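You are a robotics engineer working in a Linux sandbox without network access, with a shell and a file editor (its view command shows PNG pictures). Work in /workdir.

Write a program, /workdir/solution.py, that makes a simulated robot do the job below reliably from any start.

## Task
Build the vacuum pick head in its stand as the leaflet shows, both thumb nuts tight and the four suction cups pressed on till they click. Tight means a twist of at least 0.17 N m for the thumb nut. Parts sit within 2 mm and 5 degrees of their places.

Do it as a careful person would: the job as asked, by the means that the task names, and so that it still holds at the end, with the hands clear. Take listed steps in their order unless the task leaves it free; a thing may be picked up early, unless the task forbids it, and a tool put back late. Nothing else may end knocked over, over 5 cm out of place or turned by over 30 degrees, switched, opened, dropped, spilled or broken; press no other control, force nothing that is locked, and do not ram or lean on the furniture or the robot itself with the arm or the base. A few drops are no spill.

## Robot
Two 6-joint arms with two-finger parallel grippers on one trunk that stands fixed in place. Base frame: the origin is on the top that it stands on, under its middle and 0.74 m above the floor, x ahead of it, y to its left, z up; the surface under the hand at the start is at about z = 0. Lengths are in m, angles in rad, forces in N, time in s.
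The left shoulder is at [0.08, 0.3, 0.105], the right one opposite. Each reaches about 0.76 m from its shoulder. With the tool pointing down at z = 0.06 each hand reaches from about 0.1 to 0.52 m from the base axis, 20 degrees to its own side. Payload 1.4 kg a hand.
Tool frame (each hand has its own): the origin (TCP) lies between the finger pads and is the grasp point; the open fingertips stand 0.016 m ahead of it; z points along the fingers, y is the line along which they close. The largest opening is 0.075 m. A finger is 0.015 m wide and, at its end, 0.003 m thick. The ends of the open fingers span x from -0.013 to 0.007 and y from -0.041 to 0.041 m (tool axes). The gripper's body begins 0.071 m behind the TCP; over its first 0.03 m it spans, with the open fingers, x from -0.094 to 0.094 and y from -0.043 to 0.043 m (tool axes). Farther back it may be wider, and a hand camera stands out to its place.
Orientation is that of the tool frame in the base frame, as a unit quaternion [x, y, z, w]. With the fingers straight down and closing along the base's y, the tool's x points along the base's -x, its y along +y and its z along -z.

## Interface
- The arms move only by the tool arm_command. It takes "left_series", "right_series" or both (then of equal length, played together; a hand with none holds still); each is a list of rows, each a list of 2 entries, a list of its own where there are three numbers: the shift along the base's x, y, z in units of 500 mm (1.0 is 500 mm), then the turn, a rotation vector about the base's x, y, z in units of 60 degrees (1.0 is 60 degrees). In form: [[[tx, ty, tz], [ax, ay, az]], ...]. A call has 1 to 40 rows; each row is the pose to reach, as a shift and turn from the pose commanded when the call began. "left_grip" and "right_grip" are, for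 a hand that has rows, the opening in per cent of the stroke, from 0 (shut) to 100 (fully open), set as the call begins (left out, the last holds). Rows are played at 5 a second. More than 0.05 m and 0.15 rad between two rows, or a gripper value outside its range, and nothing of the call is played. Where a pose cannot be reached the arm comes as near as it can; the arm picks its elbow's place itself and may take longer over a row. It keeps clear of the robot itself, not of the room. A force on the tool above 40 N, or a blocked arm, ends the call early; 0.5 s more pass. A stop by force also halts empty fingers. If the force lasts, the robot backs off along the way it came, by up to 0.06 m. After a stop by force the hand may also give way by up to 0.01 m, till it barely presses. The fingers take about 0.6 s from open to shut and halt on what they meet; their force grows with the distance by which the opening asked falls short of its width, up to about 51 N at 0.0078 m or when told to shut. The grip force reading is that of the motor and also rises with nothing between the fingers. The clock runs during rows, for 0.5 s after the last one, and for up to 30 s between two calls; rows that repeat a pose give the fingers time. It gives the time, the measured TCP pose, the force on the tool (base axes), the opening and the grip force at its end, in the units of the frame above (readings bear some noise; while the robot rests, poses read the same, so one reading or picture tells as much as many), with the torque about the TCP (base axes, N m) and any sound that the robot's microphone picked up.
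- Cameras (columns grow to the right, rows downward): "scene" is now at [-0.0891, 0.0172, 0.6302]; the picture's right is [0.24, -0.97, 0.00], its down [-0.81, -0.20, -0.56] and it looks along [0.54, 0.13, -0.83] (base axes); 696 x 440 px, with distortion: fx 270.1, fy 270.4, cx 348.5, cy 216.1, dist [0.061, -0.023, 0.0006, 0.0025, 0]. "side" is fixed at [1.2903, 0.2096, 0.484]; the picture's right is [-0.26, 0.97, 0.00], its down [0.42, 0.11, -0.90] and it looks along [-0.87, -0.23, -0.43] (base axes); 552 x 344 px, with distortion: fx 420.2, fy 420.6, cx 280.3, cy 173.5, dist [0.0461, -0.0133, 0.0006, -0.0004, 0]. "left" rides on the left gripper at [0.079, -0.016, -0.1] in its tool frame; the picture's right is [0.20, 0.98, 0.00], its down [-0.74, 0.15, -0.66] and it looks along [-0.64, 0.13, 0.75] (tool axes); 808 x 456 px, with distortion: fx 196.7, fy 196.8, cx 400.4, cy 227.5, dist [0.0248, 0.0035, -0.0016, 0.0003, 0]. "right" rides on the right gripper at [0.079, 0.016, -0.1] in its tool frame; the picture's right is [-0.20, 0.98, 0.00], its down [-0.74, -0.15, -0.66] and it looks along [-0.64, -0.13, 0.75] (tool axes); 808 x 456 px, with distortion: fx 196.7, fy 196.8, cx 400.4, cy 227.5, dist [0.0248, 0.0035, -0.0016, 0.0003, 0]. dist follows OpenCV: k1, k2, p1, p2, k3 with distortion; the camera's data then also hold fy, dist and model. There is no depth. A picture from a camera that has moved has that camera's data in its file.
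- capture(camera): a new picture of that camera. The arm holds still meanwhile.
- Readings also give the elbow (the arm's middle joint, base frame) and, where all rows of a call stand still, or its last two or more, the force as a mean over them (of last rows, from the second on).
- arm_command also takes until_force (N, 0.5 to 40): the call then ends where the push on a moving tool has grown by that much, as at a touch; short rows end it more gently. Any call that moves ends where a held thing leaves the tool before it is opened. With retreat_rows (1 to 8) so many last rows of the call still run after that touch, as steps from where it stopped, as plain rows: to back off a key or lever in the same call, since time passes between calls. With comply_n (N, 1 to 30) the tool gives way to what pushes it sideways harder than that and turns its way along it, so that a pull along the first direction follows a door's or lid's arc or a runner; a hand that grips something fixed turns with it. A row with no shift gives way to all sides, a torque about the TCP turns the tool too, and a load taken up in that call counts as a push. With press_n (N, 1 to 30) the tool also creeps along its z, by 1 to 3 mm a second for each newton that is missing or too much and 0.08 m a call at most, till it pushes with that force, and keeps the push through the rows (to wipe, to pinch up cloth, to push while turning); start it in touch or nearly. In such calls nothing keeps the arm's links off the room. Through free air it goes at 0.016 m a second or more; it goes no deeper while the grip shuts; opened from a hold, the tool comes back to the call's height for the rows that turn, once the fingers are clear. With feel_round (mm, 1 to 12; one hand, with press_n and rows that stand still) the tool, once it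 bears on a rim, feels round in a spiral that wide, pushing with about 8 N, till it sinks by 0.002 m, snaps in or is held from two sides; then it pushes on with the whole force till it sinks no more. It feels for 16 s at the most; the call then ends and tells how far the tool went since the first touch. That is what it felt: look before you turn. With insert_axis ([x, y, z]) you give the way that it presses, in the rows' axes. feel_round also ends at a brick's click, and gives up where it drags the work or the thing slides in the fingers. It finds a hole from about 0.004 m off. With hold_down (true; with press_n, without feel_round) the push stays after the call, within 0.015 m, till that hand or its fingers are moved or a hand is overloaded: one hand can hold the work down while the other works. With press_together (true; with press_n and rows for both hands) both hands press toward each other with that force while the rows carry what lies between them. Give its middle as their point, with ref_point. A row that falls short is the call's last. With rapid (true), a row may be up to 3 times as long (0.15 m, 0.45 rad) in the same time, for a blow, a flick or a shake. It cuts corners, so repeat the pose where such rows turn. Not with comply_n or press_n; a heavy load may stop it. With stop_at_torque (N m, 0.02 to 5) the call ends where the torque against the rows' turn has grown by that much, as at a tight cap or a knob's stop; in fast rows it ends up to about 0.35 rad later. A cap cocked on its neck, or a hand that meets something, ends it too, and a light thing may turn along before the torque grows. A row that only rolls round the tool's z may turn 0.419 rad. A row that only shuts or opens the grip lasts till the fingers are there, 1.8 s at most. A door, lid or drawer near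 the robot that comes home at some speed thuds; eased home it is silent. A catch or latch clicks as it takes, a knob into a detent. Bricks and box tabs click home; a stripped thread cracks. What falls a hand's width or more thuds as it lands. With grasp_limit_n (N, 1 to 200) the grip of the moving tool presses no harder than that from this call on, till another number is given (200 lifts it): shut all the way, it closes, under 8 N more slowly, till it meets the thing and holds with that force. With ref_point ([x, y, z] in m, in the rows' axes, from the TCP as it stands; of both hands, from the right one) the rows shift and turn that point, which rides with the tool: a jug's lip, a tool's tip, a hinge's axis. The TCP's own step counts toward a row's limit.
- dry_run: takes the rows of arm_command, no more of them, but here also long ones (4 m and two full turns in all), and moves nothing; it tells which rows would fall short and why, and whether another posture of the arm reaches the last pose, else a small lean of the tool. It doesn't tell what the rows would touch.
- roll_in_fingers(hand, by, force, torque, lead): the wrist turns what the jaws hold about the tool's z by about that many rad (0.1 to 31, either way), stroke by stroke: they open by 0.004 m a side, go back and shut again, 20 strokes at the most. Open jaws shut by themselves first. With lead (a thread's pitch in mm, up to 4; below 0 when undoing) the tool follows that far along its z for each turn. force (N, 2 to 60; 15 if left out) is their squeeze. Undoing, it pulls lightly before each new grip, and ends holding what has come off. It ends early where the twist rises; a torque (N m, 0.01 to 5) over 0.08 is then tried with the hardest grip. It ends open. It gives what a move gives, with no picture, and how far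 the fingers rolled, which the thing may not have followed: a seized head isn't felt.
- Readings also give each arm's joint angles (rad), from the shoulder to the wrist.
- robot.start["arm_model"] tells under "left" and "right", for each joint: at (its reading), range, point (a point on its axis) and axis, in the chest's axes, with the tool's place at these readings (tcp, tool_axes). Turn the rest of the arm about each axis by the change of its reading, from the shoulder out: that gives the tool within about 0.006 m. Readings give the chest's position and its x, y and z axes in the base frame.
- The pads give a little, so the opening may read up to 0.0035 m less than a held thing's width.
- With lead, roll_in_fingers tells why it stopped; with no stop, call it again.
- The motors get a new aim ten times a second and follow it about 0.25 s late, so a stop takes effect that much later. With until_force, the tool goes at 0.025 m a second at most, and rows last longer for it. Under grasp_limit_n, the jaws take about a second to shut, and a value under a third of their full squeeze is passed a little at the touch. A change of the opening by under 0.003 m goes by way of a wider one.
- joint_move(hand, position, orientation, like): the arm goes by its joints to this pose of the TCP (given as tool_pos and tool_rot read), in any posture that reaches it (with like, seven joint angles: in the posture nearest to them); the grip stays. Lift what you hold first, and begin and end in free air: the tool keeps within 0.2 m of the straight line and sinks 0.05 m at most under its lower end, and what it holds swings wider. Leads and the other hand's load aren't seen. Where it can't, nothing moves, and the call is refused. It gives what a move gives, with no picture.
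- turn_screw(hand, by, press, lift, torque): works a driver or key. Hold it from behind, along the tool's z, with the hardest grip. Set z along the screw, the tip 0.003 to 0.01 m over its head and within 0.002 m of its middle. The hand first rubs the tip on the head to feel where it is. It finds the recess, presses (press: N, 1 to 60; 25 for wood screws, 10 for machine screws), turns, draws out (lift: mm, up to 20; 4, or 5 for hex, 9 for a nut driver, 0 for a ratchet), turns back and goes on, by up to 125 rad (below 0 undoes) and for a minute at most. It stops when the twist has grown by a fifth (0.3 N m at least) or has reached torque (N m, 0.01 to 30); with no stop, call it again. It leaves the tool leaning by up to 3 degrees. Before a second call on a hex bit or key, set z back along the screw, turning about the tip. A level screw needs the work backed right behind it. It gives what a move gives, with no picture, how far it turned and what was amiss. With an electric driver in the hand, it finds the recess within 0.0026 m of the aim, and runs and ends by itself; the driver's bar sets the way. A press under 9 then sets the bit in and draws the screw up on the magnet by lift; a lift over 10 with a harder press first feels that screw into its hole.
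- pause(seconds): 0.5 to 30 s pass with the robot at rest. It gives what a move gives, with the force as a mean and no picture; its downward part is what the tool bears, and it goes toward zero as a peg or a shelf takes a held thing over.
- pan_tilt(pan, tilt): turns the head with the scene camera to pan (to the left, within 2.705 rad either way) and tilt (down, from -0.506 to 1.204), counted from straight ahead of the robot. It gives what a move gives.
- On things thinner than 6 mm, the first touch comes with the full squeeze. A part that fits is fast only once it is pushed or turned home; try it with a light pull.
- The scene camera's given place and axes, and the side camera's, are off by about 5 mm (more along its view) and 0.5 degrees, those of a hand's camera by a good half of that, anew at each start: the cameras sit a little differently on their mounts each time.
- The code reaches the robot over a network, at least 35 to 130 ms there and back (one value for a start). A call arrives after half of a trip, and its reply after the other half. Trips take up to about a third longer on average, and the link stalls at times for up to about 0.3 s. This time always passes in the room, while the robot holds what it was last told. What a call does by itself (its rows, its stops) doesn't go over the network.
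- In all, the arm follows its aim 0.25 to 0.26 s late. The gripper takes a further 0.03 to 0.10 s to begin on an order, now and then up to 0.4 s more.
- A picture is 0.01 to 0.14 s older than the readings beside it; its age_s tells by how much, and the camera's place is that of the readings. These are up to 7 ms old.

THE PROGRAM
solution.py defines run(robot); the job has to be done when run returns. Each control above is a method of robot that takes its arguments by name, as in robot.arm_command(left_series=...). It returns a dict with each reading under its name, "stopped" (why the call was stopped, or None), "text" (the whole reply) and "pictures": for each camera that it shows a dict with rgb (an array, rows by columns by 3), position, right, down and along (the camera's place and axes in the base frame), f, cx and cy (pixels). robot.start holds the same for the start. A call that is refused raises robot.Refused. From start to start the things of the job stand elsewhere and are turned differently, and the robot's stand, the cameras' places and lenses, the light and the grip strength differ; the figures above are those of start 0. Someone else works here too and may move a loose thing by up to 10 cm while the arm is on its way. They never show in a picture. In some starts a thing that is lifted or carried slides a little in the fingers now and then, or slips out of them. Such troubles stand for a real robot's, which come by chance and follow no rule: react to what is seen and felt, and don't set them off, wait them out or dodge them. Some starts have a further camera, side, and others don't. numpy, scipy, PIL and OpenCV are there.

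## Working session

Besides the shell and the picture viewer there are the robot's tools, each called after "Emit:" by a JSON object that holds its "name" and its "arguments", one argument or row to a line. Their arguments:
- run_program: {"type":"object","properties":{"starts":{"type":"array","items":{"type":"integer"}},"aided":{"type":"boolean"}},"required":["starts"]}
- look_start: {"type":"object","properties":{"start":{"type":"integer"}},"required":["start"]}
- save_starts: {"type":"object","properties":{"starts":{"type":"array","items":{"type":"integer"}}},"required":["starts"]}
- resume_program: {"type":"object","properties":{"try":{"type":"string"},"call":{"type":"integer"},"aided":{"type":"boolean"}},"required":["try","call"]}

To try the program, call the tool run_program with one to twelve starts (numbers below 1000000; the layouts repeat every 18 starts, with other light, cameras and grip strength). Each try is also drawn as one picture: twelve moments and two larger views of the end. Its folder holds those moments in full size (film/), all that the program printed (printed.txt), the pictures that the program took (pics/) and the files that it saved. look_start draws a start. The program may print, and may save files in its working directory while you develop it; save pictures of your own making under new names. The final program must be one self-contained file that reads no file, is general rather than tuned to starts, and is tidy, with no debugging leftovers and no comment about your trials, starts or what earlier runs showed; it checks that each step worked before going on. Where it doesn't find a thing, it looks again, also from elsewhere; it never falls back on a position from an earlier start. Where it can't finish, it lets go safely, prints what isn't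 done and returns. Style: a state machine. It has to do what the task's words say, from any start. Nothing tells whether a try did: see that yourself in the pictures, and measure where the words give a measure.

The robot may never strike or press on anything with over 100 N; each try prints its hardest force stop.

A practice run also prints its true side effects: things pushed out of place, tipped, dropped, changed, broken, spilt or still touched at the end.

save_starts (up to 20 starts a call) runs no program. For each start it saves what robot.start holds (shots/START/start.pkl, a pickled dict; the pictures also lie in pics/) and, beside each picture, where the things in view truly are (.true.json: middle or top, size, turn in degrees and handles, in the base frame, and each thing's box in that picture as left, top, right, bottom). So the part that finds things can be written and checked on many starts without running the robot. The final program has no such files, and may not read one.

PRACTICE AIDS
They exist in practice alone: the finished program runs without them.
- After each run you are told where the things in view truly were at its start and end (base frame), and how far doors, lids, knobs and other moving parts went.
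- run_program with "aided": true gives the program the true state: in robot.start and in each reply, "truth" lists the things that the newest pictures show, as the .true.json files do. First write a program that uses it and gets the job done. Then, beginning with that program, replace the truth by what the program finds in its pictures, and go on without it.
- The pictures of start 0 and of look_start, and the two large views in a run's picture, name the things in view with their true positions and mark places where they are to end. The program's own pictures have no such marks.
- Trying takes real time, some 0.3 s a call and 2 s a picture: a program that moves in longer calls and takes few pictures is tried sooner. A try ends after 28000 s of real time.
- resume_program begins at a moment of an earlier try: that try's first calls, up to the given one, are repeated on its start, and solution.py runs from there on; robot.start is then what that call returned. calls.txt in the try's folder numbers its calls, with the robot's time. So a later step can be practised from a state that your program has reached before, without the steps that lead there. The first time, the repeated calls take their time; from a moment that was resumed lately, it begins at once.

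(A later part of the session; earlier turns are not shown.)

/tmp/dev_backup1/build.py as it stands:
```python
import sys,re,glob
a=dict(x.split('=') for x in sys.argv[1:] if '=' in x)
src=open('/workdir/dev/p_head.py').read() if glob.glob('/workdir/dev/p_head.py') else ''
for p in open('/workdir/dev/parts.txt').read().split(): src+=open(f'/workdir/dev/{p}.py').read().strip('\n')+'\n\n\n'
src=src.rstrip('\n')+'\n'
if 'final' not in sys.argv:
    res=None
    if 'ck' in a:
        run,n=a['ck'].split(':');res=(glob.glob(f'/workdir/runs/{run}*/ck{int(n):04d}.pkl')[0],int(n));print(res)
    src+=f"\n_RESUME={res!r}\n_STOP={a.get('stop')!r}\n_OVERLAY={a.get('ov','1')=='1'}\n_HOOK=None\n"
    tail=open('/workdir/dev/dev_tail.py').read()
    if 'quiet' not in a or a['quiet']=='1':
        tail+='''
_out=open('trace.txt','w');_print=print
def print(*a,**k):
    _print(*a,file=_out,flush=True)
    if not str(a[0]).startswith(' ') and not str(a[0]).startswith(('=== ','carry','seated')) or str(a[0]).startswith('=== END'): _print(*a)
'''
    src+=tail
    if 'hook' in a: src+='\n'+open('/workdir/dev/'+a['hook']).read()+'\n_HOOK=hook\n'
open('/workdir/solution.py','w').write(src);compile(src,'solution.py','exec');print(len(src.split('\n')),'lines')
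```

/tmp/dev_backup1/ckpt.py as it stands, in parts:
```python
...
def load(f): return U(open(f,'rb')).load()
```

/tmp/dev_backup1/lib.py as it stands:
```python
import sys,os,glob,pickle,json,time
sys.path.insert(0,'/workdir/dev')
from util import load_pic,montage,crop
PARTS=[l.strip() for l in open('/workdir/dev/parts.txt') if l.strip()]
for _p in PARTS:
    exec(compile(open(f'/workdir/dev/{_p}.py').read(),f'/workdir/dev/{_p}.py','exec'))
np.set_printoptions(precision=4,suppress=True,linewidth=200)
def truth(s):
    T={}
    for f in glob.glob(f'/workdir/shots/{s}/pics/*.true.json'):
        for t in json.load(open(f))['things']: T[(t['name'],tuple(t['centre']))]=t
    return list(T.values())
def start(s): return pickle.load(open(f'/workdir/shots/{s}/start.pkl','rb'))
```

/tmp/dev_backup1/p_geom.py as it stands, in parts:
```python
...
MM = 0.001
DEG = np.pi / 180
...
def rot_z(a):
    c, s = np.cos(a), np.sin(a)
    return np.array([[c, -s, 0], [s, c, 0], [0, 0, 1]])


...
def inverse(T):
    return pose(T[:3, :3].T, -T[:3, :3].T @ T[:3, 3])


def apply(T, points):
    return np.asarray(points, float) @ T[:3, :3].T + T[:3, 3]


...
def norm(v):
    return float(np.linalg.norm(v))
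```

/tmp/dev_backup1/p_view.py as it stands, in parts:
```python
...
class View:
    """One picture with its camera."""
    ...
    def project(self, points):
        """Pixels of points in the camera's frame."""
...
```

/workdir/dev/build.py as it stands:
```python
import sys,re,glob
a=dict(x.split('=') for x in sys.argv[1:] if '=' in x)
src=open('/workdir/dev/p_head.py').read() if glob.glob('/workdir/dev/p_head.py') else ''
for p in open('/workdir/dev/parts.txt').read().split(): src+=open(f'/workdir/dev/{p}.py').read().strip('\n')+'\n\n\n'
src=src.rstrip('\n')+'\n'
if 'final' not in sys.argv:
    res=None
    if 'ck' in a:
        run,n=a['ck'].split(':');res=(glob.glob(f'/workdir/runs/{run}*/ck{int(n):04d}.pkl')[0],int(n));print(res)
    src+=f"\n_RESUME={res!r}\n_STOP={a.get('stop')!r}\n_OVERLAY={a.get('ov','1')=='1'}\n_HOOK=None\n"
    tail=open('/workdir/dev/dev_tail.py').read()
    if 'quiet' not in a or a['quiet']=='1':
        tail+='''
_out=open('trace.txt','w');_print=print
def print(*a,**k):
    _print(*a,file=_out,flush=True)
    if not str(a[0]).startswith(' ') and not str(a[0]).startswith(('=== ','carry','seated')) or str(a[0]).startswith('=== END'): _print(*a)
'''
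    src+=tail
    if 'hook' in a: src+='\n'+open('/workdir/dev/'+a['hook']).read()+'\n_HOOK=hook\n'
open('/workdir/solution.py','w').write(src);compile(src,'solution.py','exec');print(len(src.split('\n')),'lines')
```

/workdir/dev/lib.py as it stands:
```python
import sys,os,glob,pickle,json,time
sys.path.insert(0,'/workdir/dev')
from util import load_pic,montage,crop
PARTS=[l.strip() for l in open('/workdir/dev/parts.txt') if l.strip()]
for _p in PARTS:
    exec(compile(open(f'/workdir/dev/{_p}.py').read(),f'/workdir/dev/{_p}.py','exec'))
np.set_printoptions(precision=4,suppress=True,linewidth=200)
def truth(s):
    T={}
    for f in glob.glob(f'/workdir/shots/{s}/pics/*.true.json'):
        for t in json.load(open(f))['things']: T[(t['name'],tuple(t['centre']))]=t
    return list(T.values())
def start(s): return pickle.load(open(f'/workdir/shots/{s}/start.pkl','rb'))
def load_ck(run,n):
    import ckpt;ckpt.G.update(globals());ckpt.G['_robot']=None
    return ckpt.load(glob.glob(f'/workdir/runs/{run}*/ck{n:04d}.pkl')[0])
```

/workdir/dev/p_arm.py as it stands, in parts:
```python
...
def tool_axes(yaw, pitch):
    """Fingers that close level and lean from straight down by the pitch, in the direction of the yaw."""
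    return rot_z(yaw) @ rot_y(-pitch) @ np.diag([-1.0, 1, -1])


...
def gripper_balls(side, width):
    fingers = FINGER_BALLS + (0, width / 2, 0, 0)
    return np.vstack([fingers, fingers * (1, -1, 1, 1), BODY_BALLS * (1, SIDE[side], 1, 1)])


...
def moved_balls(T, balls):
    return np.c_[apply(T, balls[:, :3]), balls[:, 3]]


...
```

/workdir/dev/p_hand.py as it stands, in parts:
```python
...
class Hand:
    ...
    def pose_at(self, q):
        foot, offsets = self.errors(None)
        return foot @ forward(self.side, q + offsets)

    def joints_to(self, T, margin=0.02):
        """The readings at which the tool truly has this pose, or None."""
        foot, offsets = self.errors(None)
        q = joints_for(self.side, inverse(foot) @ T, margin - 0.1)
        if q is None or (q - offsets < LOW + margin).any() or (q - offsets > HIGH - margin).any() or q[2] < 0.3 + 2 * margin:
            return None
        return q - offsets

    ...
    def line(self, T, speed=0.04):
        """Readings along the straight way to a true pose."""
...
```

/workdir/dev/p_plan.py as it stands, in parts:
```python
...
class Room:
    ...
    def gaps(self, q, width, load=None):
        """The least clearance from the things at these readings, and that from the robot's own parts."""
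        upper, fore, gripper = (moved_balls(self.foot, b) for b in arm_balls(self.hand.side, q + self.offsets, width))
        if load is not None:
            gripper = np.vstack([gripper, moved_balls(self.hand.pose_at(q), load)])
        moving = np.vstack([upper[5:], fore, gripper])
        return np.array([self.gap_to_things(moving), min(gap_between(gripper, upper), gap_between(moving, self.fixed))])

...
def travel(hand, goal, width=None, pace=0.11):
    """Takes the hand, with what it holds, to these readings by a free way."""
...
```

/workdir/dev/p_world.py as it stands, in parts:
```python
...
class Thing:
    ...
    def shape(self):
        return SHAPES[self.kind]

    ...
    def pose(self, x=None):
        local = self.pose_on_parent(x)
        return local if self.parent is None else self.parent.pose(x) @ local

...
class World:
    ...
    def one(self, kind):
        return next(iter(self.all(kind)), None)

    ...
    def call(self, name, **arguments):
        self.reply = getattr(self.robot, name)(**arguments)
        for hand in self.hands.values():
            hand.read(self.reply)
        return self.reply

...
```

```bash
cd /workdir; cat runs/015_start9/trace.txt | cut -c1-260 | head -120
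```

```text
carry nut right 1.55 [0.    0.    0.006] 0 None 0.0 1.1863567364106367 1.4650818082875208
  #206 t380 l n50 p[12.5 612.3 203.4] dq[-2784 4 -227 6 106 611] lag[-8 -24 20 -17 -0 -9] F[0 6 5] w41.3
  #207 t386 r n22 p[139.0 -104.9 44.6] dq[1190 674 181 -303 -20 -7] lag[3 13 10 -11 -10 2] F[1 -1 2] w35.6
  #208 LOOK r sup0.82 z4.7 jump[0.1 0.7 0.7][0.2 0.2 0.2] nu0.9/86 cpu0.6
  #209 t388 r n2 p[138.4 -105.2 41.6] dq[-2 21 -2 2 -1 9] lag[2 15 9 -10 -8 12] F[-0 -0 2] w35.6
      nudge[0.9 1.2 6.3] -> [0.0 -0.1 2.7] [-1.1 0.8 0.2]
  #210 t389 r n5 p[138.2 -107.8 24.6] dq[5 2 66 -84 16 13] lag[5 20 19 -32 5 6] F[-0 -1 8] w35.6
      miss[0.1 -2.4 3.6] [-0.6 -0.3 -0.4]
  #211 LOOK r sup0.79 z2.9 jump[-0.5 -0.1 0.3][-0.0 0.2 -0.1] nu0.7/92 cpu0.7
  #212 t391 r n2 p[137.9 -107.5 25.0] dq[-2 1 -2 0 -2 -5] lag[5 34 12 -31 -18 -19] F[-2 -4 8] w35.7
      nudge[-0.4 -2.5 4.9] -> [-0.2 -2.2 5.0] [-0.7 -0.1 -0.5]
  #213 t392 r n2 p[137.9 -107.5 25.0] dq[-2 0 -0 -0 -0 0] lag[5 38 11 -33 -21 -24] F[-2 -6 8] w35.7
      nudge[-0.2 -2.2 5.0] -> [-0.2 -2.2 5.0] [-0.7 -0.1 -0.5]
  #214 t393 r n2 p[137.8 -107.6 24.9] dq[1 0 0 -0 0 -0] lag[2 41 10 -36 -23 -27] F[-2 -4 9] w35.7
      nudge[-0.2 -2.2 5.0] -> [-0.2 -2.3 4.9] [-0.7 -0.1 -0.5]
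  #215 t394 r n2 p[138.0 -107.5 24.8] dq[0 0 -0 -0 -0 -2] lag[2 42 11 -38 -25 -27] F[-2 -6 9] w35.7
      nudge[-0.2 -2.3 4.9] -> [-0.1 -2.2 4.9] [-0.7 -0.1 -0.3]
  #216 t395 r n2 p[138.0 -107.6 24.8] dq[-0 0 0 -0 0 -1] lag[2 44 10 -39 -26 -28] F[-3 -6 10] w35.7
      nudge[-0.1 -2.2 4.9] -> [-0.1 -2.3 4.8] [-0.7 -0.1 -0.3]
  #217 LOOK r sup0.79 z1.7 jump[0.2 -0.3 0.0][-0.0 -0.0 -0.0] nu0.7/92 cpu0.6
  #218 t397 r n2 p[138.4 -107.4 24.9] dq[-2 1 -2 -0 1 -2] lag[2 44 11 -42 -30 -29] F[-1 -7 10] w35.7
      nudge[0.1 -2.6 4.8] -> [0.3 -2.1 4.9] [-0.7 -0.2 -0.3]
  #219 t398 r n2 p[138.4 -107.4 24.9] dq[-1 1 -0 0 0 -0] lag[2 47 11 -42 -32 -29] F[-3 -9 11] w35.7
      nudge[0.3 -2.1 4.9] -> [0.3 -2.1 4.9] [-0.7 -0.2 -0.3]
  #220 t399 r n2 p[138.4 -107.4 24.9] dq[0 0 0 0 0 0] lag[2 49 11 -43 -33 -30] F[-3 -8 11] w35.7
      nudge[0.3 -2.1 4.9] -> [0.3 -2.1 4.9] [-0.7 -0.2 -0.3]
  #221 t400 r n2 p[138.4 -107.4 24.9] dq[0 0 0 0 0 0] lag[2 50 11 -44 -34 -31] F[-3 -8 11] w35.7
      nudge[0.3 -2.1 4.9] -> [0.3 -2.1 4.9] [-0.7 -0.2 -0.3]
  #222 t401 r n2 p[138.4 -107.3 24.9] dq[0 0 -1 -0 -0 0] lag[2 51 11 -45 -35 -31] F[-3 -8 11] w36.3
      nudge[0.3 -2.1 4.9] -> [0.4 -2.0 4.9] [-0.7 -0.2 -0.3]
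  #223 LOOK r sup0.80 z2.5 jump[0.0 -0.5 -0.0][-0.1 0.0 0.0] nu0.8/91 cpu0.6
  #224 t403 r n2 p[138.7 -107.4 25.0] dq[-3 1 -2 0 1 -3] lag[2 50 12 -48 -37 -29] F[-3 -8 11] w36.3
      nudge[0.4 -2.6 4.9] -> [0.6 -2.2 5.0] [-0.8 -0.2 -0.1]
  #225 t404 r n2 p[138.9 -107.5 25.0] dq[-1 -0 0 0 -1 -2] lag[4 53 11 -47 -38 -27] F[-4 -8 11] w36.3
      nudge[0.6 -2.2 5.0] -> [0.8 -2.3 5.0] [-0.8 -0.2 -0.1]
  #226 t405 r n2 p[138.9 -107.5 25.0] dq[1 0 -0 -0 1 -0] lag[2 54 11 -48 -40 -24] F[-4 -10 12] w36.3
      nudge[0.8 -2.3 5.0] -> [0.8 -2.2 5.0] [-0.8 -0.2 -0.0]
  #227 t406 r n2 p[138.9 -107.4 25.0] dq[0 0 -0 -0 -0 0] lag[2 55 11 -48 -41 -24] F[-3 -8 12] w36.0
      nudge[0.8 -2.2 5.0] -> [0.9 -2.2 5.0] [-0.8 -0.2 -0.0]
  #228 t408 r n2 p[138.9 -107.4 25.0] dq[0 0 0 0 0 0] lag[2 56 11 -49 -42 -24] F[-3 -8 12] w36.0
      nudge[0.9 -2.2 5.0] -> [0.9 -2.2 5.0] [-0.8 -0.2 -0.0]
  #229 LOOK r sup0.82 z1.8 jump[0.0 -0.3 -0.1][-0.1 0.0 -0.1] nu0.8/92 cpu0.5
  #230 t409 r n2 p[139.1 -107.4 25.1] dq[-2 -1 -1 0 1 -2] lag[2 57 11 -51 -44 -22] F[-3 -8 12] w36.0
      nudge[0.9 -2.5 4.9] -> [1.0 -2.2 5.2] [-0.8 -0.2 -0.1]
  #231 t410 r n2 p[139.1 -107.4 25.2] dq[-0 1 -1 0 0 -0] lag[2 58 11 -51 -45 -22] F[-3 -8 13] w36.0
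      nudge[1.0 -2.2 5.2] -> [1.0 -2.2 5.2] [-0.9 -0.2 -0.1]
  #232 t411 r n2 p[139.1 -107.3 25.1] dq[0 1 -1 0 -0 0] lag[2 58 11 -52 -46 -22] F[-3 -9 13] w36.0
      nudge[1.0 -2.2 5.2] -> [1.0 -2.1 5.1] [-0.9 -0.2 -0.1]
  #233 t412 r n2 p[139.0 -107.8 25.7] dq[-2 4 -6 9 -1 -0] lag[4 55 16 -61 -46 -22] F[-3 -8 13] w36.0
      nudge[1.0 -2.1 5.1] -> [0.9 -2.7 5.7] [-1.3 -0.0 -0.1]
  #234 t413 r n2 p[139.0 -107.8 25.7] dq[0 0 -0 -0 -0 0] lag[3 61 11 -55 -48 -29] F[-3 -9 14] w35.7
      nudge[0.9 -2.7 5.7] -> [0.9 -2.7 5.7] [-1.3 -0.0 -0.1]
  #235 t416 r n7 p[142.1 -108.9 26.3] dq[-8 8 -9 10 13 2] lag[11 54 20 -65 -62 -31] F[-2 -8 14] w22.7 {'grasp_limit_n': 30}
  #236 LOOK r sup0.75 z3.3 jump[0.8 -0.4 -0.0][0.0 -0.2 -0.2] nu0.3/78 cpu0.7
  #237 t419 r n6 p[142.2 -107.5 47.8] dq[-9 -20 -72 99 -19 -25] lag[0 -19 -10 6 -12 -6] F[-0 1 -4] w22.6
      miss[-0.8 1.8 -3.5] [0.0 1.1 1.0]
  #238 LOOK r sup0.86 z5.1 jump[-0.5 1.1 -1.1][0.3 0.2 0.4] nu1.0/68 cpu0.6
      held nut at[141.4 -107.1 20.4] up[2.7 6.5] yaw1.1 inhand[-0.1 -0.1 26.3] x[-0.3 -0.8 -0.1 -108.3 47.3 -0.4] true[140 -106 29] yaw29.0 tilt1 err[1.8 -0.2 -0.6]
  #239 t424 r n18 p[194.4 -14.7 131.1] dq[-29 222 -609 250 -50 -297] lag[2 -20 8 -9 -7 9] F[4 6 1] w22.6
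  #240 LOOK r sup0.85 z4.8 jump[-0.2 -0.1 -0.5][-0.1 -0.1 -0.0] pl0.9/83 st0.8/18 st0.7/22 ba0.9/92 nu0.9/70 cpu0.9
      held nut at[194.3 -11.9 104.3] up[0.8 -0.1] yaw16.8 inhand[0.1 0.0 26.4] x[-0.4 -0.9 -0.2 -125.3 57.2 -0.5] true[191 -11 113] yaw44.0 tilt8 err[3.4 -1.0 -0.7]
  #241 t426 r n4 p[197.7 -17.3 124.0] dq[-8 -23 53 -50 14 -16] lag[-5 -21 10 -10 11 -12] F[3 6 2] w22.6
      miss[0.5 3.9 -1.7] [0.8 -0.1 0.5]
  #242 LOOK r sup0.84 z2.5 jump[-0.5 0.0 -0.6][-0.1 0.1 0.0] pl1.0/81 st0.8/13 st0.8/23 ba0.9/88 nu0.8/70 cpu1.0
      held nut at[197.6 -14.2 97.3] up[0.1 -0.6] yaw17.3 inhand[0.2 0.1 26.2] x[-0.5 -1.0 -0.0 -126.6 62.0 -0.8] true[194 -14 106] yaw45.0 tilt8 err[3.6 -0.3 -0.7]
  #243 t429 r n2 p[197.7 -19.9 119.1] dq[-2 13 3 7 9 9] lag[-2 21 6 13 12 13] F[-0 0 3] w22.6
      nudge[-0.1 4.1 0.9] -> [0.3 0.9 -3.4] [-0.9 0.4 0.1]
  #244 LOOK r sup0.84 z2.4 jump[-0.2 0.4 -0.2][0.1 0.0 -0.1] pl1.0/75 st0.9/25 ba0.9/72 nu0.9/70 cpu0.7
      held nut at[197.8 -17.1 92.8] up[0.4 0.7] yaw16.7 inhand[0.2 0.1 26.2] x[-0.5 -1.0 -0.0 -125.8 64.4 -1.0] true[194 -16 102] yaw44.0 tilt7 err[3.8 -1.0 -1.2]
  #245 t431 r n2 p[197.8 -20.5 121.4] dq[-1 -7 -1 4 5 3] lag[-3 -23 6 11 8 7] F[2 6 1] w22.6
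      nudge[0.1 1.3 -2.6] -> [0.5 0.3 -0.1] [-0.6 0.3 -0.2]
  #246 t432 r n2 p[197.5 -20.7 121.3] dq[-1 1 -0 1 -1 7] lag[-1 -17 7 6 8 10] F[2 5 1] w22.6
      nudge[0.5 0.3 -0.1] -> [0.2 0.2 -0.1] [-0.7 0.3 -0.6]
  #247 LOOK r sup0.83 z1.9 jump[-0.1 -0.3 -0.6][-0.1 0.1 -0.1] pl0.9/74 st0.9/23 ba0.9/74 nu0.8/70 cpu0.8
      held nut at[197.7 -18.5 94.6] up[0.3 0.6] yaw16.1 inhand[0.2 0.1 26.2] x[-0.6 -1.0 0.0 -125.2 66.4 -1.2] true[194 -18 103] yaw44.0 tilt7 err[3.8 -0.4 -0.4]
  #248 t434 r n3 p[197.7 -20.9 116.0] dq[3 -13 34 -35 1 -19] lag[5 -25 13 -21 12 -9] F[4 6 1] w22.6
      miss[0.6 0.3 -0.7] [-0.1 0.0 0.2]
   lower 0 11.5
  #249 t435 r n3 p[197.7 -21.2 113.9] dq[1 -14 24 -25 4 13] lag[5 -10 7 -15 8 9] F[3 5 2] w22.6
      miss[0.6 -0.0 2.0] [0.6 -0.5 -0.1]
   lower 0 9.6
  #250 t436 r n3 p[197.0 -20.4 111.9] dq[3 7 0 -2 -5 -7] lag[2 30 15 -21 -26 -10] F[-1 -1 6] w22.6
      miss[-0.1 0.8 1.9] [0.3 -0.3 0.1]
   lower 0 7.5
  #251 t438 r n3 p[197.3 -20.8 112.0] dq[-6 -0 -0 2 -2 -4] lag[-2 30 23 -31 -24 -3] F[-2 -3 6] w22.6
      miss[0.2 0.3 4.1] [0.3 -0.2 0.2]
   lower 0 7.6
  #252 t439 r n3 p[197.6 -20.9 111.8] dq[-1 0 1 -1 0 4] lag[-1 36 27 -31 -12 16] F[-0 -2 9] w22.6
      miss[0.5 0.3 3.8] [0.3 -0.2 0.2]
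   lower 2 7.3
  #253 t440 r n3 p[197.0 -20.8 111.5] dq[5 -0 1 -1 4 5] lag[1 43 32 -33 -6 12] F[0 -0 11] w22.6
      miss[-0.1 0.3 3.8] [0.3 -0.1 0.1]
   lower 4 7.1
  #254 LOOK r sup0.75 z3.7 jump[0.4 -0.2 0.5][0.0 -0.2 -0.3] pl0.8/67 st1.0/27 ba0.8/68 nu0.8/69 cpu0.9
      held nut at[198.2 -18.1 86.0] up[-0.5 -0.3] yaw16.5 inhand[0.2 0.1 26.2] x[-0.6 -1.0 -0.0 -127.5 68.3 -1.3] true[195 -18 95] yaw43.0 tilt7 err[3.1 -0.1 -1.0]
  depth 7.6
  #255 roll_in_fingers !! the arm has no room for the strokes ['fingers rolled: 2.147', 'strokes: 5', 'stopped: the arm has no room for the strokes']
roll ['time: 469.2', 'fingers rolled: 2.147', 'strokes: 5', 'stopped: the arm has no room for the strokes'] [199.4 -19.2 101.7] [0.96  0.017 1.913 1.154 1.518 2.047] 0.0232
nut  true[195 -18 94] yaw-81.0 tilt0 err[4.7 -0.6 -10.6]
  #257 roll_in_fingers !! None ['fingers rolled: 0.052', 'strokes: 3']
roll ['time: 529.9', 'fingers rolled: 0.052', 'strokes: 3'] [201.4 -19.9 83.4] [0.944 0.031 1.976 1.082 1.496 2.054] 0.0747
nut  true[195 -18 94] yaw-81.0 tilt0 err[6.4 -1.1 -28.9]
  #259 roll_in_fingers !! the grip shut on nothing ['fingers rolled: 0.0', 'strokes: 0', 'stopped: the grip shut on nothing']
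roll ['time: 580.0', 'fingers rolled: 0.0', 'strokes: 0', 'stopped: the grip shut on nothing'] [213.5 -38.6 89.8] [0.908 0.01  1.958 1.143 1.563 2.056] 0.0003
nut  true[195 -18 94] yaw-81.0 tilt0 err[19.1 -20.8 -22.4]
  #261 roll_in_fingers !! the jaws are shut, and hold nothing ['fingers rolled: 0.0', 'strokes: 0', 'stopped: the jaws are shut, and hold nothing']
roll ['time: 582.3', 'fingers rolled: 0.0', 'strokes: 0', 'stopped: the jaws are shut, and hold nothing'] [213.5 -38.6 89.8] [0.908 0.01  1.959 1.143 1.563 2.056] 0.0003
nut  true[195 -18 94] yaw-81.0 tilt0 err[19.1 -20.8 -22.5]
  #263 roll_in_fingers !! the jaws are shut, and hold nothing ['fingers rolled: 0.0', 'strokes: 0', 'stopped: the jaws are shut, and hold nothing']
roll ['time: 584.6', 'fingers rolled: 0.0', 'strokes: 0', 'stopped: the jaws are shut, and hold nothing'] [213.4 -38.7 89.7] [0.908 0.011 1.959 1.143 1.563 2.056] 0.0003
nut  true[195 -18 94] yaw-81.0 tilt0 err[19.0 -20.9 -22.6]
=== END None #264 t585 real296
  left foot [2.0 5.8 -0.6 1.9 -14.0 -0.4] off [21.7 9.9 -3.5 -33.2 13.0 73.1] lag [-1 -4 2 -2 0 0 0 2 1 1 -0 -0]
  right foot [0.6 1.2 -2.6 -4.0 -16.6 -0.2] off [-16.4 12.0 -14.7 14.1 -9.9 -14.1] lag [0 1 0 -1 -1 -0 -0 1 0 1 1 0]
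```

View /workdir/runs/015_start9/film.png

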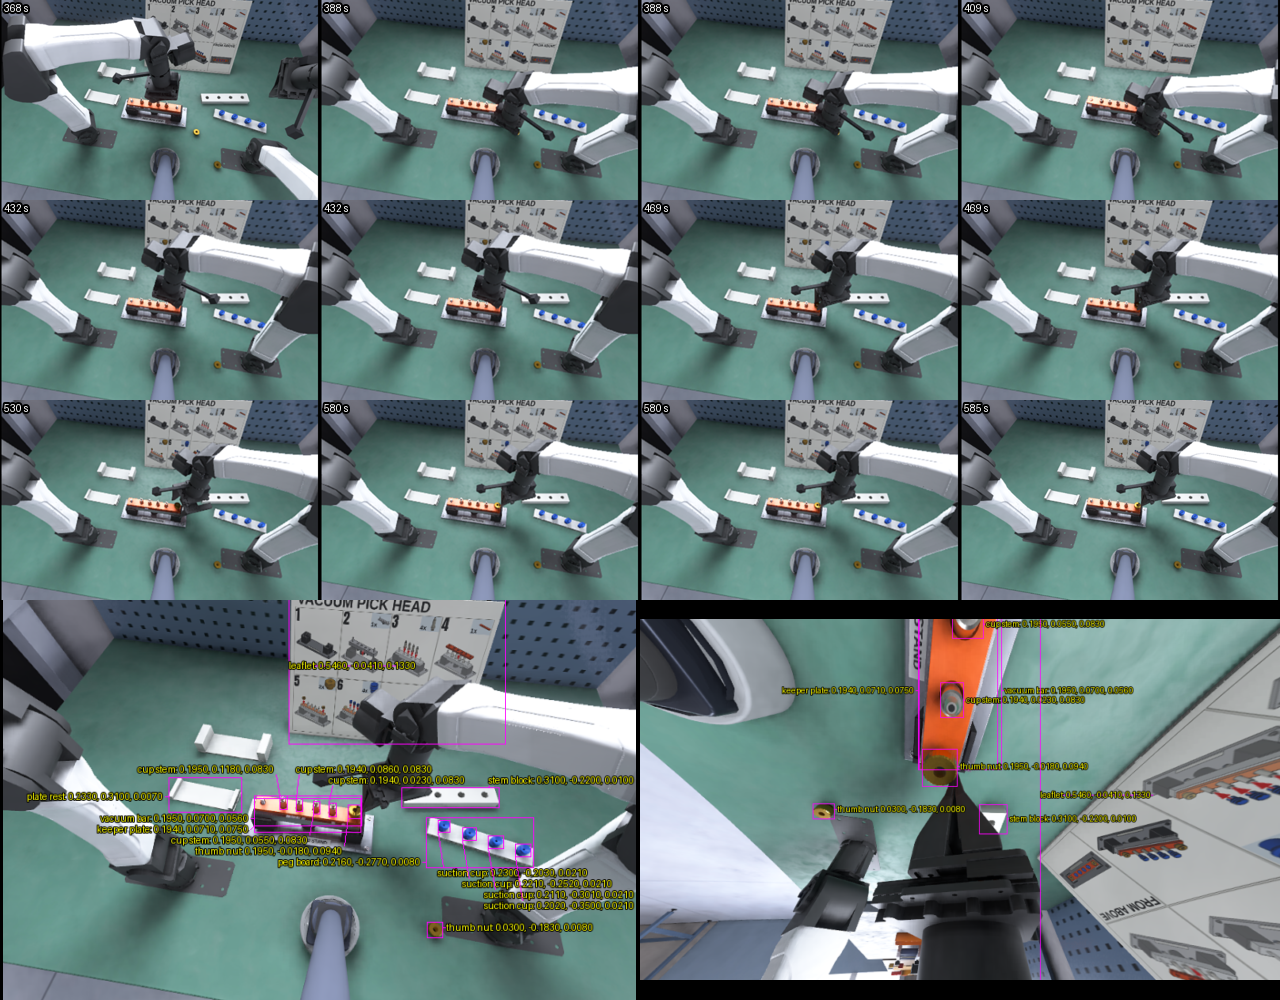

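```bash
cd /workdir/dev; cat util.py | head -40; ls ../runs/015_start9/pics | head -30; ls ../runs/015_start9; python3 -c "
from lib import *
import cv2
ims=[cv2.imread(f'/workdir/runs/015_start9/ov{n:04d}.jpg') for n in (208,211,238,247)]
ims=[cv2.resize(i[200:600,300:700],None,fx=1.5,fy=1.5) for i in ims]
cv2.imwrite('/workdir/pics/a.png',np.vstack([np.hstack(ims[:2]),np.hstack(ims[2:])]))
"
```

```text
import numpy as np, cv2, json, pickle, os
from PIL import Image
from scipy.spatial.transform import Rotation as Rot
def load_pic(path):
    j=json.load(open(path.replace('.png','.json')))
    p={k:(np.array(v) if isinstance(v,list) else v) for k,v in j.items()}
    p['rgb']=np.array(Image.open(path).convert('RGB'))
    return p
def K_of(p): return np.array([[p['f'],0,p['cx']],[0,p.get('fy',p['f']),p['cy']],[0,0,1.]])
def R_of(p): return np.column_stack([p['right'],p['down'],p['along']])
def rays(p,uv):
    uv=np.asarray(uv,float).reshape(-1,1,2)
    n=cv2.undistortPoints(uv,K_of(p),np.array(p['dist'],float)).reshape(-1,2)
    return np.c_[n,np.ones(len(n))]@R_of(p).T
def back(p,uv,z):
    d=rays(p,uv); o=np.array(p['position'])
    return o+d*((z-o[2])/d[:,2])[:,None]
def crop(path,box,scale,out,rot=False):
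    im=Image.open(path).convert('RGB').crop(box)
    im=im.resize((int(im.width*scale),int(im.height*scale)),Image.BICUBIC)
    if rot: im=im.rotate(180)
    im.save(out)
def montage(paths,cols,out,box=None,scale=1,rot=False,label=True):
    from PIL import ImageDraw
    ims=[]
    for p in paths:
        im=Image.open(p).convert('RGB') if isinstance(p,str) else Image.fromarray(p)
        if box: im=im.crop(box)
        if scale!=1: im=im.resize((int(im.width*scale),int(im.height*scale)),Image.BICUBIC)
        if rot: im=im.rotate(180)
        if label and isinstance(p,str): ImageDraw.Draw(im).text((3,3),os.path.basename(p),fill=(255,255,0))
        ims.append(im)
    W=max(i.width for i in ims);H=max(i.height for i in ims)
    m=Image.new('RGB',(W*cols,H*((len(ims)+cols-1)//cols)))
    for i,im in enumerate(ims): m.paste(im,((i%cols)*W,(i//cols)*H))
    m.save(out)
237_left.json
237_left.png
241_right.json
241_right.png
245_right.json
245_right.png
251_right.json
251_right.png
257_right.json
257_right.png
263_right.json
263_right.png
271_right.json
271_right.png
273_right.json
273_right.png
275_right.json
275_right.png
277_right.json
277_right.png
279_right.json
279_right.png
283_right.json
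283_right.png
290_right.json
290_right.png
293_right.json
293_right.png
296_right.json
296_right.png
calls.txt
ck0254.pkl
ck0264.pkl
film
film.png
log.pkl
ov0208.jpg
ov0211.jpg
ov0217.jpg
ov0223.jpg
ov0229.jpg
ov0236.jpg
ov0238.jpg
ov0240.jpg
ov0242.jpg
ov0244.jpg
ov0247.jpg
ov0254.jpg
pics
printed.txt
solution.py
trace.txt
```

View /workdir/pics/a.png

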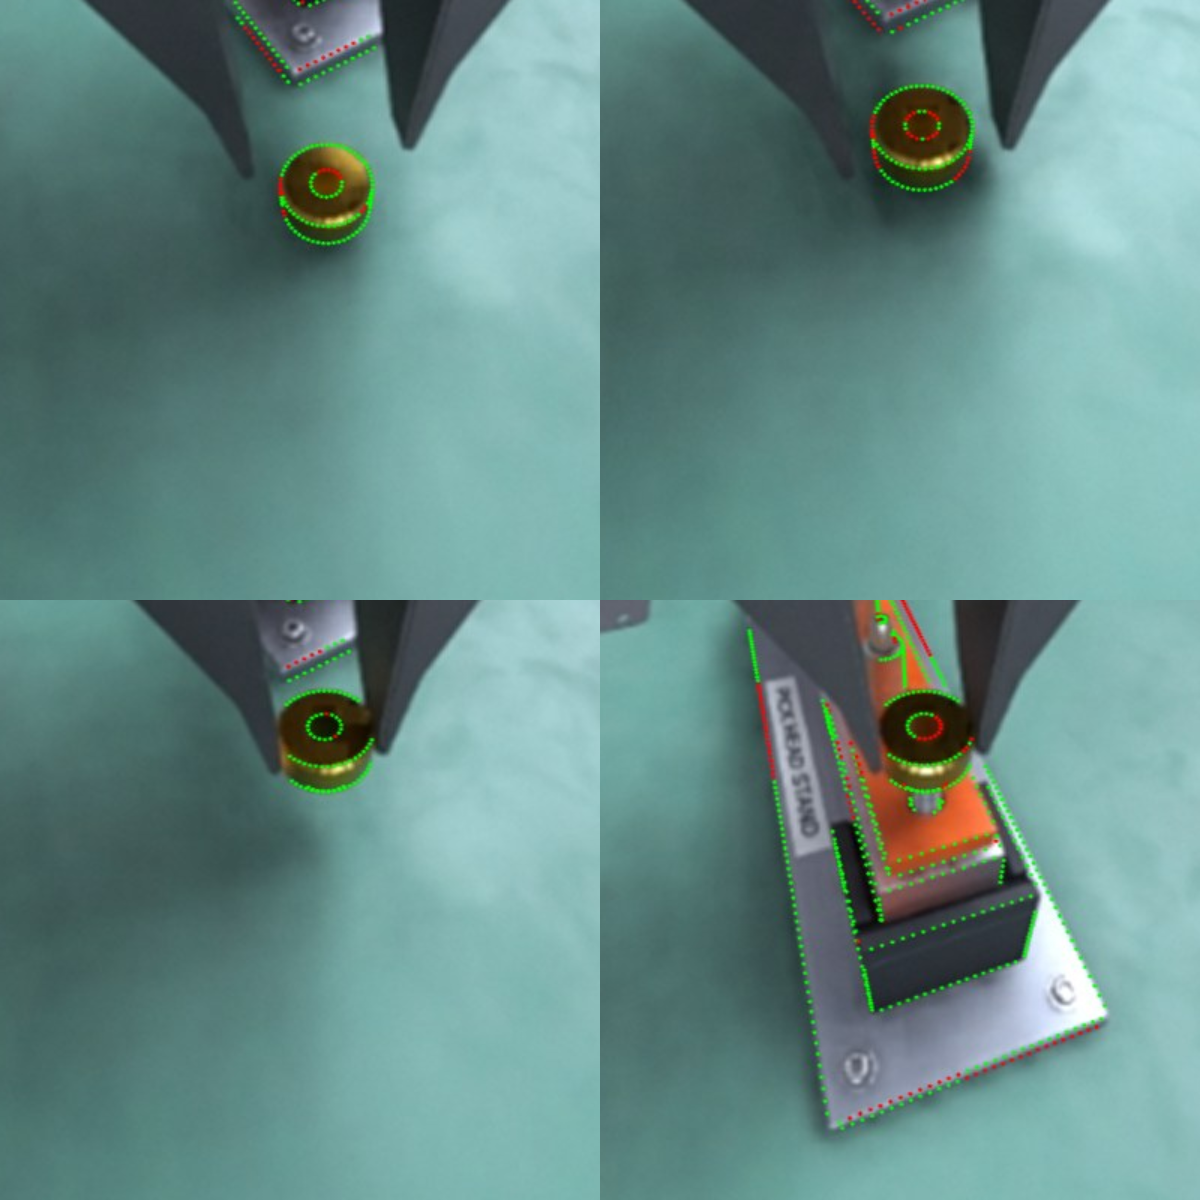

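```bash
cd /workdir/dev; python3 -c "
from lib import *
import cv2
P='/workdir/runs/015_start9/pics/'
out=[]
for n,c in (('241',(400,185)),('245',(400,200)),('273',(400,205)),('275',(400,205)),('290',(400,205)),('293',(400,205)),('296',(400,205)),('283',(400,205))):
    im=cv2.imread(P+n+'_right.png')
    out.append(im)
cv2.imwrite('/workdir/pics/b.png',np.vstack([np.hstack([cv2.resize(i[150:290,330:470][::-1,::-1],None,fx=2.4,fy=2.4,interpolation=cv2.INTER_CUBIC) for i in out[k:k+4]]) for k in (0,4)]))
"; cat /workdir/runs/015_start9/calls.txt | tail -15
```

```text
250 436.4 s arm_command
251 437.6 s arm_command
252 438.9 s arm_command
253 440.1 s arm_command
254 440.3 s capture
255 469.2 s roll_in_fingers
256 469.4 s capture
257 529.9 s roll_in_fingers
258 530.0 s capture
259 580.0 s roll_in_fingers
260 580.1 s capture
261 582.3 s roll_in_fingers
262 582.4 s capture
263 584.6 s roll_in_fingers
264 584.7 s capture
```

View /workdir/pics/b.png

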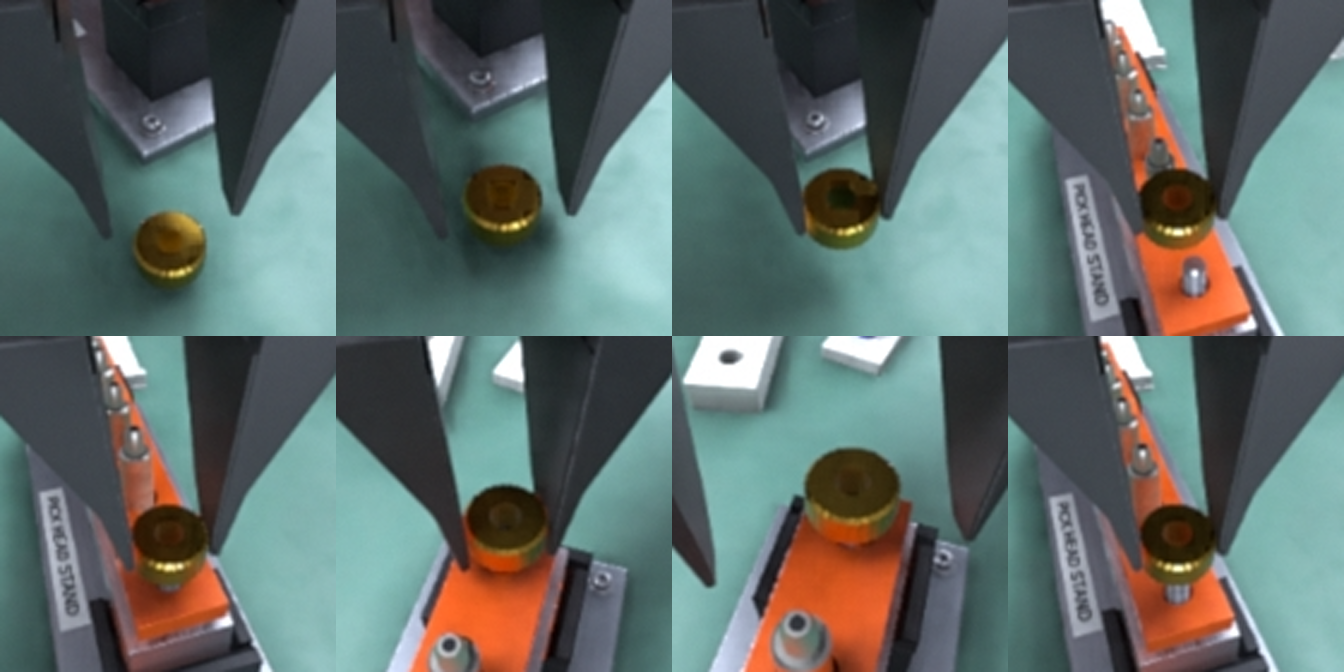

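```bash
cd /workdir/dev; cat > t_c.py <<'E'
from lib import *
job,_=load_ck('015_start9',254);w=job.world;h=w.hands['right']
log=pickle.load(open('/workdir/runs/015_start9/log.pkl','rb'))
for n,name,k,rep in log:
    if n in (209,210,222,234,235):
        q=np.delete(rep['right_joint angles'],2);T=h.pose_at(q);B=moved_balls(T,gripper_balls('right',rep['right_width']))
        best=[]
        for t in w.things:
            if t.kind in('nut','leaflet'):continue
            g=t.shape.gaps(moved_balls(inverse(t.pose()),B));i=g.argmin();best.append((round(g[i]*1e3,1),t.kind,(gripper_balls('right',rep['right_width'])[i]*1e3).round()))
        print(n,T[:3,3],sorted(best,key=lambda b:b[0])[:3], rep['right_contact_force'],rep['right_moment'])
        bar=w.one('bar').pose()
        for nm,p in (('stud',(88,0,47)),('stud',(-88,0,47)),('plate corner',(103,15,33)),('pc',(103,-15,33)),('pc',(-103,15,33)),('pc',(-103,-15,33)),('stem',(48,0,67)),('stem',(-48,0,67))):
            x=apply(inverse(T)@bar,np.array(p)*MM)*1e3
            if n==222 and norm(x)<160:print('   ',nm,x.round(1))
E
python3 t_c.py
```

```text
209 [ 0.1385 -0.1051  0.0415] [(np.float64(18.3), 'bar', array([-74., -28., -80.,  18.])), (np.float64(20.7), 'plate', array([-68., -30., -64.,  12.])), (np.float64(34.4), 'stand', array([-52., -26., -48.,   8.]))] [-0.2, -0.4, 2.3] [-0.08, -0.01, 0.1]
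210 [ 0.1387 -0.1074  0.0248] [(np.float64(12.0), 'bar', array([-74., -28., -80.,  18.])), (np.float64(13.4), 'plate', array([-74., -28., -80.,  18.])), (np.float64(25.6), 'stand', array([-68., -30., -64.,  12.]))] [-0.3, -0.6, 7.6] [0.51, -0.29, 0.04]
222 [ 0.139  -0.1067  0.0248] [(np.float64(11.0), 'bar', array([-74., -28., -80.,  18.])), (np.float64(12.8), 'plate', array([-74., -28., -80.,  18.])), (np.float64(25.0), 'stand', array([-52., -26., -48.,   8.]))] [-3.1, -8.2, 11.0] [1.32, -0.68, -0.25]
    stud [-103.4  -21.4  -68.2]
    plate corner [-95.1 -40.7 -53.9]
    pc [-84.1 -12.8 -54.1]
234 [ 0.139  -0.1077  0.0249] [(np.float64(10.6), 'bar', array([-74., -28., -80.,  18.])), (np.float64(12.0), 'plate', array([-74., -28., -80.,  18.])), (np.float64(24.5), 'stand', array([-68., -30., -64.,  12.]))] [-3.2, -9.1, 13.5] [1.47, -0.95, -0.23]
235 [ 0.1432 -0.1083  0.0261] [(np.float64(11.1), 'bar', array([-74., -28., -80.,  18.])), (np.float64(11.2), 'plate', array([-74.,   0., -80.,  18.])), (np.float64(24.0), 'stand', array([-52., -19., -48.,   8.]))] [-1.7, -8.1, 13.5] [1.51, -0.83, -0.41]
```

```bash
cd /workdir/dev; python3 -c "
from lib import *
import cv2
im=cv2.imread('/workdir/runs/015_start9/pics/251_right.png')[::-1,::-1]
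a=cv2.resize(im[20:330,230:600],None,fx=2.2,fy=2.2,interpolation=cv2.INTER_CUBIC)
a=(255*(a/255.)**0.6).astype(np.uint8)
import glob
f=sorted(glob.glob('/workdir/runs/015_start9/film/*'));print(f)
b=cv2.imread(f[3]);print(b.shape)
b=cv2.resize(b[170:380,280:520],None,fx=3.25,fy=3.25,interpolation=cv2.INTER_CUBIC)[:a.shape[0]]
b=(255*(b/255.)**0.6).astype(np.uint8)
cv2.imwrite('/workdir/pics/b.png',np.hstack([a[:b.shape[0]],b]))
"
```

```text
['/workdir/runs/015_start9/film/00_368s.png', '/workdir/runs/015_start9/film/01_388s.png', '/workdir/runs/015_start9/film/02_388s.png', '/workdir/runs/015_start9/film/03_409s.png', '/workdir/runs/015_start9/film/04_432s.png', '/workdir/runs/015_start9/film/05_432s.png', '/workdir/runs/015_start9/film/06_469s.png', '/workdir/runs/015_start9/film/07_469s.png', '/workdir/runs/015_start9/film/08_530s.png', '/workdir/runs/015_start9/film/09_580s.png', '/workdir/runs/015_start9/film/10_580s.png', '/workdir/runs/015_start9/film/11_585s.png']
(400, 640, 3)
```

View /workdir/pics/b.png

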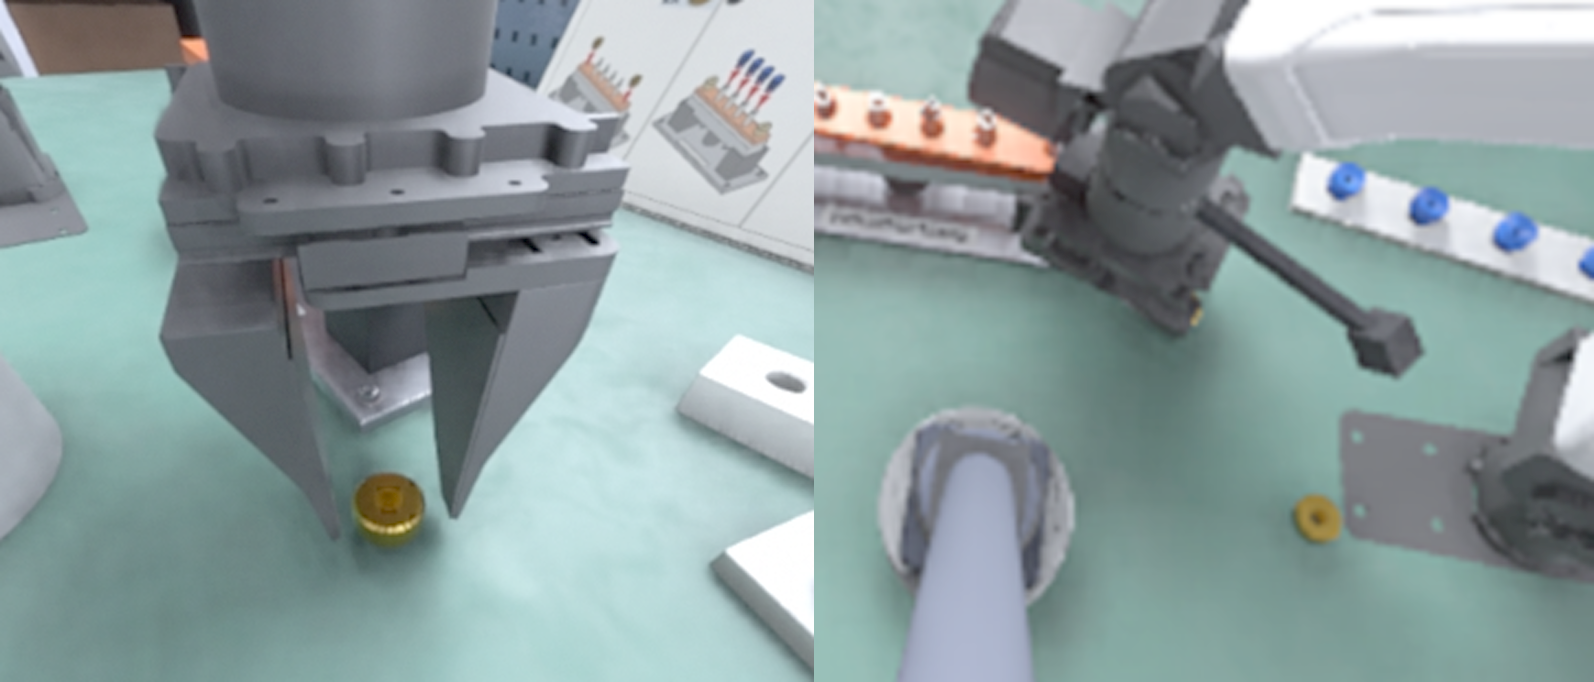

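```bash
cd /workdir/dev; cat > h_prof.py <<'E'
def hook(job, state):
    w = job.world; h = w.hands['right']; out = []
    w.call('pan_tilt', pan=0.0, tilt=0.3)
    for name, T in (('side', pose(tool_axes(90*DEG, 90*DEG), (0.17, 0.06, 0.56))), ('side2', pose(tool_axes(90*DEG, 90*DEG), (0.17, 0.02, 0.59))),
                    ('back', pose(tool_axes(90*DEG, 90*DEG) @ rot_z(-90*DEG), (0.13, 0.06, 0.54))), ('back2', pose(tool_axes(90*DEG, 90*DEG) @ rot_z(90*DEG), (0.22, 0.06, 0.54)))):
        q = h.joints_to(T); print(name, q)
        if q is None: continue
        try: travel(h, q, 0.036)
        except Trouble as e: print(e); continue
        p = w.robot.capture(camera='scene')['pictures']['scene']; out.append((name, p, h.pose(), h.width))
    _pickle.dump(out, open('prof.pkl', 'wb'))
    return None
E
python3 build.py ck=011_start9:7 hook=h_prof.py
```

```text
('/workdir/runs/011_start9/ck0007.pkl', 7)
1606 lines
```

Emit:
{"name": "resume_program", "arguments": {
  "try": "011_start9",
  "call": 7
}}

```text
start 9: the program ran to its end; ended at 38 s after 7 calls; force stops 0; side effects: none; picture: runs/016_start9/film.png
truly, at the start (base frame, m): vacuum bar middle [0.377, 0.284, 0.045], turned -91.0 degrees; keeper plate middle [0.233, 0.31, 0.018], turned -93.0 degrees; cup stem middle [0.298, -0.146, 0.036], turned -81.0 degrees; cup stem middle [0.306, -0.196, 0.036], turned -81.0 degrees; cup stem middle [0.315, -0.245, 0.036], turned -81.0 degrees; cup stem middle [0.323, -0.294, 0.036], turned -81.0 degrees; suction cup middle [0.23, -0.203, 0.021], turned -101.0 degrees; suction cup middle [0.221, -0.252, 0.021], turned -101.0 degrees; suction cup middle [0.211, -0.301, 0.021], turned -101.0 degrees; suction cup middle [0.202,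 -0.35, 0.021], turned -101.0 degrees; thumb nut middle [0.136, -0.106, 0.008], turned 31.0 degrees; thumb nut middle [0.03, -0.183, 0.008], turned 2.0 degrees; bar rest middle [0.377, 0.284, 0.017], turned -91.0 degrees; stem block middle [0.31, -0.22, 0.01], turned -81.0 degrees; plate rest middle [0.233, 0.31, 0.007], turned -93.0 degrees; peg board middle [0.216, -0.277, 0.008], turned -101.0 degrees
truly, at the end (base frame, m): vacuum bar middle [0.377, 0.284, 0.045], turned -91.0 degrees; keeper plate middle [0.233, 0.31, 0.018], turned -93.0 degrees; cup stem middle [0.298, -0.146, 0.036], turned -81.0 degrees; cup stem middle [0.306, -0.196, 0.036], turned -81.0 degrees; cup stem middle [0.315, -0.245, 0.036], turned -81.0 degrees; cup stem middle [0.323, -0.294, 0.036], turned -81.0 degrees; suction cup middle [0.23, -0.203, 0.021], turned -101.0 degrees; suction cup middle [0.221, -0.252, 0.021], turned -101.0 degrees; suction cup middle [0.211, -0.301, 0.021], turned -101.0 degrees; suction cup middle [0.202, -0.35, 0.021], turned -101.0 degrees; thumb nut middle [0.136, -0.106, 0.008], turned 31.0 degrees; thumb nut middle [0.03, -0.183, 0.008], turned 2.0 degrees; plate rest middle [0.233, 0.31, 0.007], turned -93.0 degrees
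side [ 1.054  0.195  0.358  1.018  1.054 -0.   ]
side2 None
back [ 1.437 -0.283  1.291  0.563  1.437 -1.571]
back2 [0.76  0.007 1.059 0.505 0.76  1.571]
=== END None #14 t38 real23
```

```bash
cd /workdir/dev; cat > t_prof.py <<'E'
from lib import *
out=pickle.load(open('/workdir/runs/016_start9/prof.pkl','rb'));ims=[]
for name,p,T,wd in out:
    v=View(p);C=inverse(v.told)@T
    # rectify onto a plane of the tool frame
    eye=inverse(C)[:3,3];print(name,eye)
    s=4
    if name.startswith('side'):
        X,Z=np.meshgrid(np.arange(-120,40,1/s),np.arange(-130,30,1/s));P=np.stack([X,np.full(X.shape,np.sign(eye[1])*20),Z],-1)*MM;x0=-120
    else:
        X,Z=np.meshgrid(np.arange(-80,80,1/s),np.arange(-130,30,1/s));P=np.stack([np.full(X.shape,-70 if eye[0]<0 else 8),X,Z],-1)*MM;x0=-80
    uv=v.project(apply(C,P)).astype(np.float32);im=cv2.remap(v.rgb,uv,None,cv2.INTER_CUBIC).clip(0,255)
    im=(255*(im/255)**0.55).astype(np.uint8).copy()
    for k in range(-140,100,20):
        cv2.line(im,((k-x0)*s,0),((k-x0)*s,640),(255,255,0),1);cv2.putText(im,str(k),((k-x0)*s+2,12),0,.4,(255,0,0))
        cv2.line(im,(0,(k+130)*s),(640,(k+130)*s),(255,255,0),1);cv2.putText(im,str(k),(2,(k+130)*s-2),0,.4,(255,0,0))
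    ims.append(im)
cv2.imwrite('/workdir/pics/a.png',np.hstack(ims)[:,:,::-1])
E
python3 t_prof.py
```

```text
side [-0.1266  0.2353 -0.0615]
back [-0.1933 -0.1518 -0.0641]
back2 [ 0.282   0.1536 -0.0611]
```

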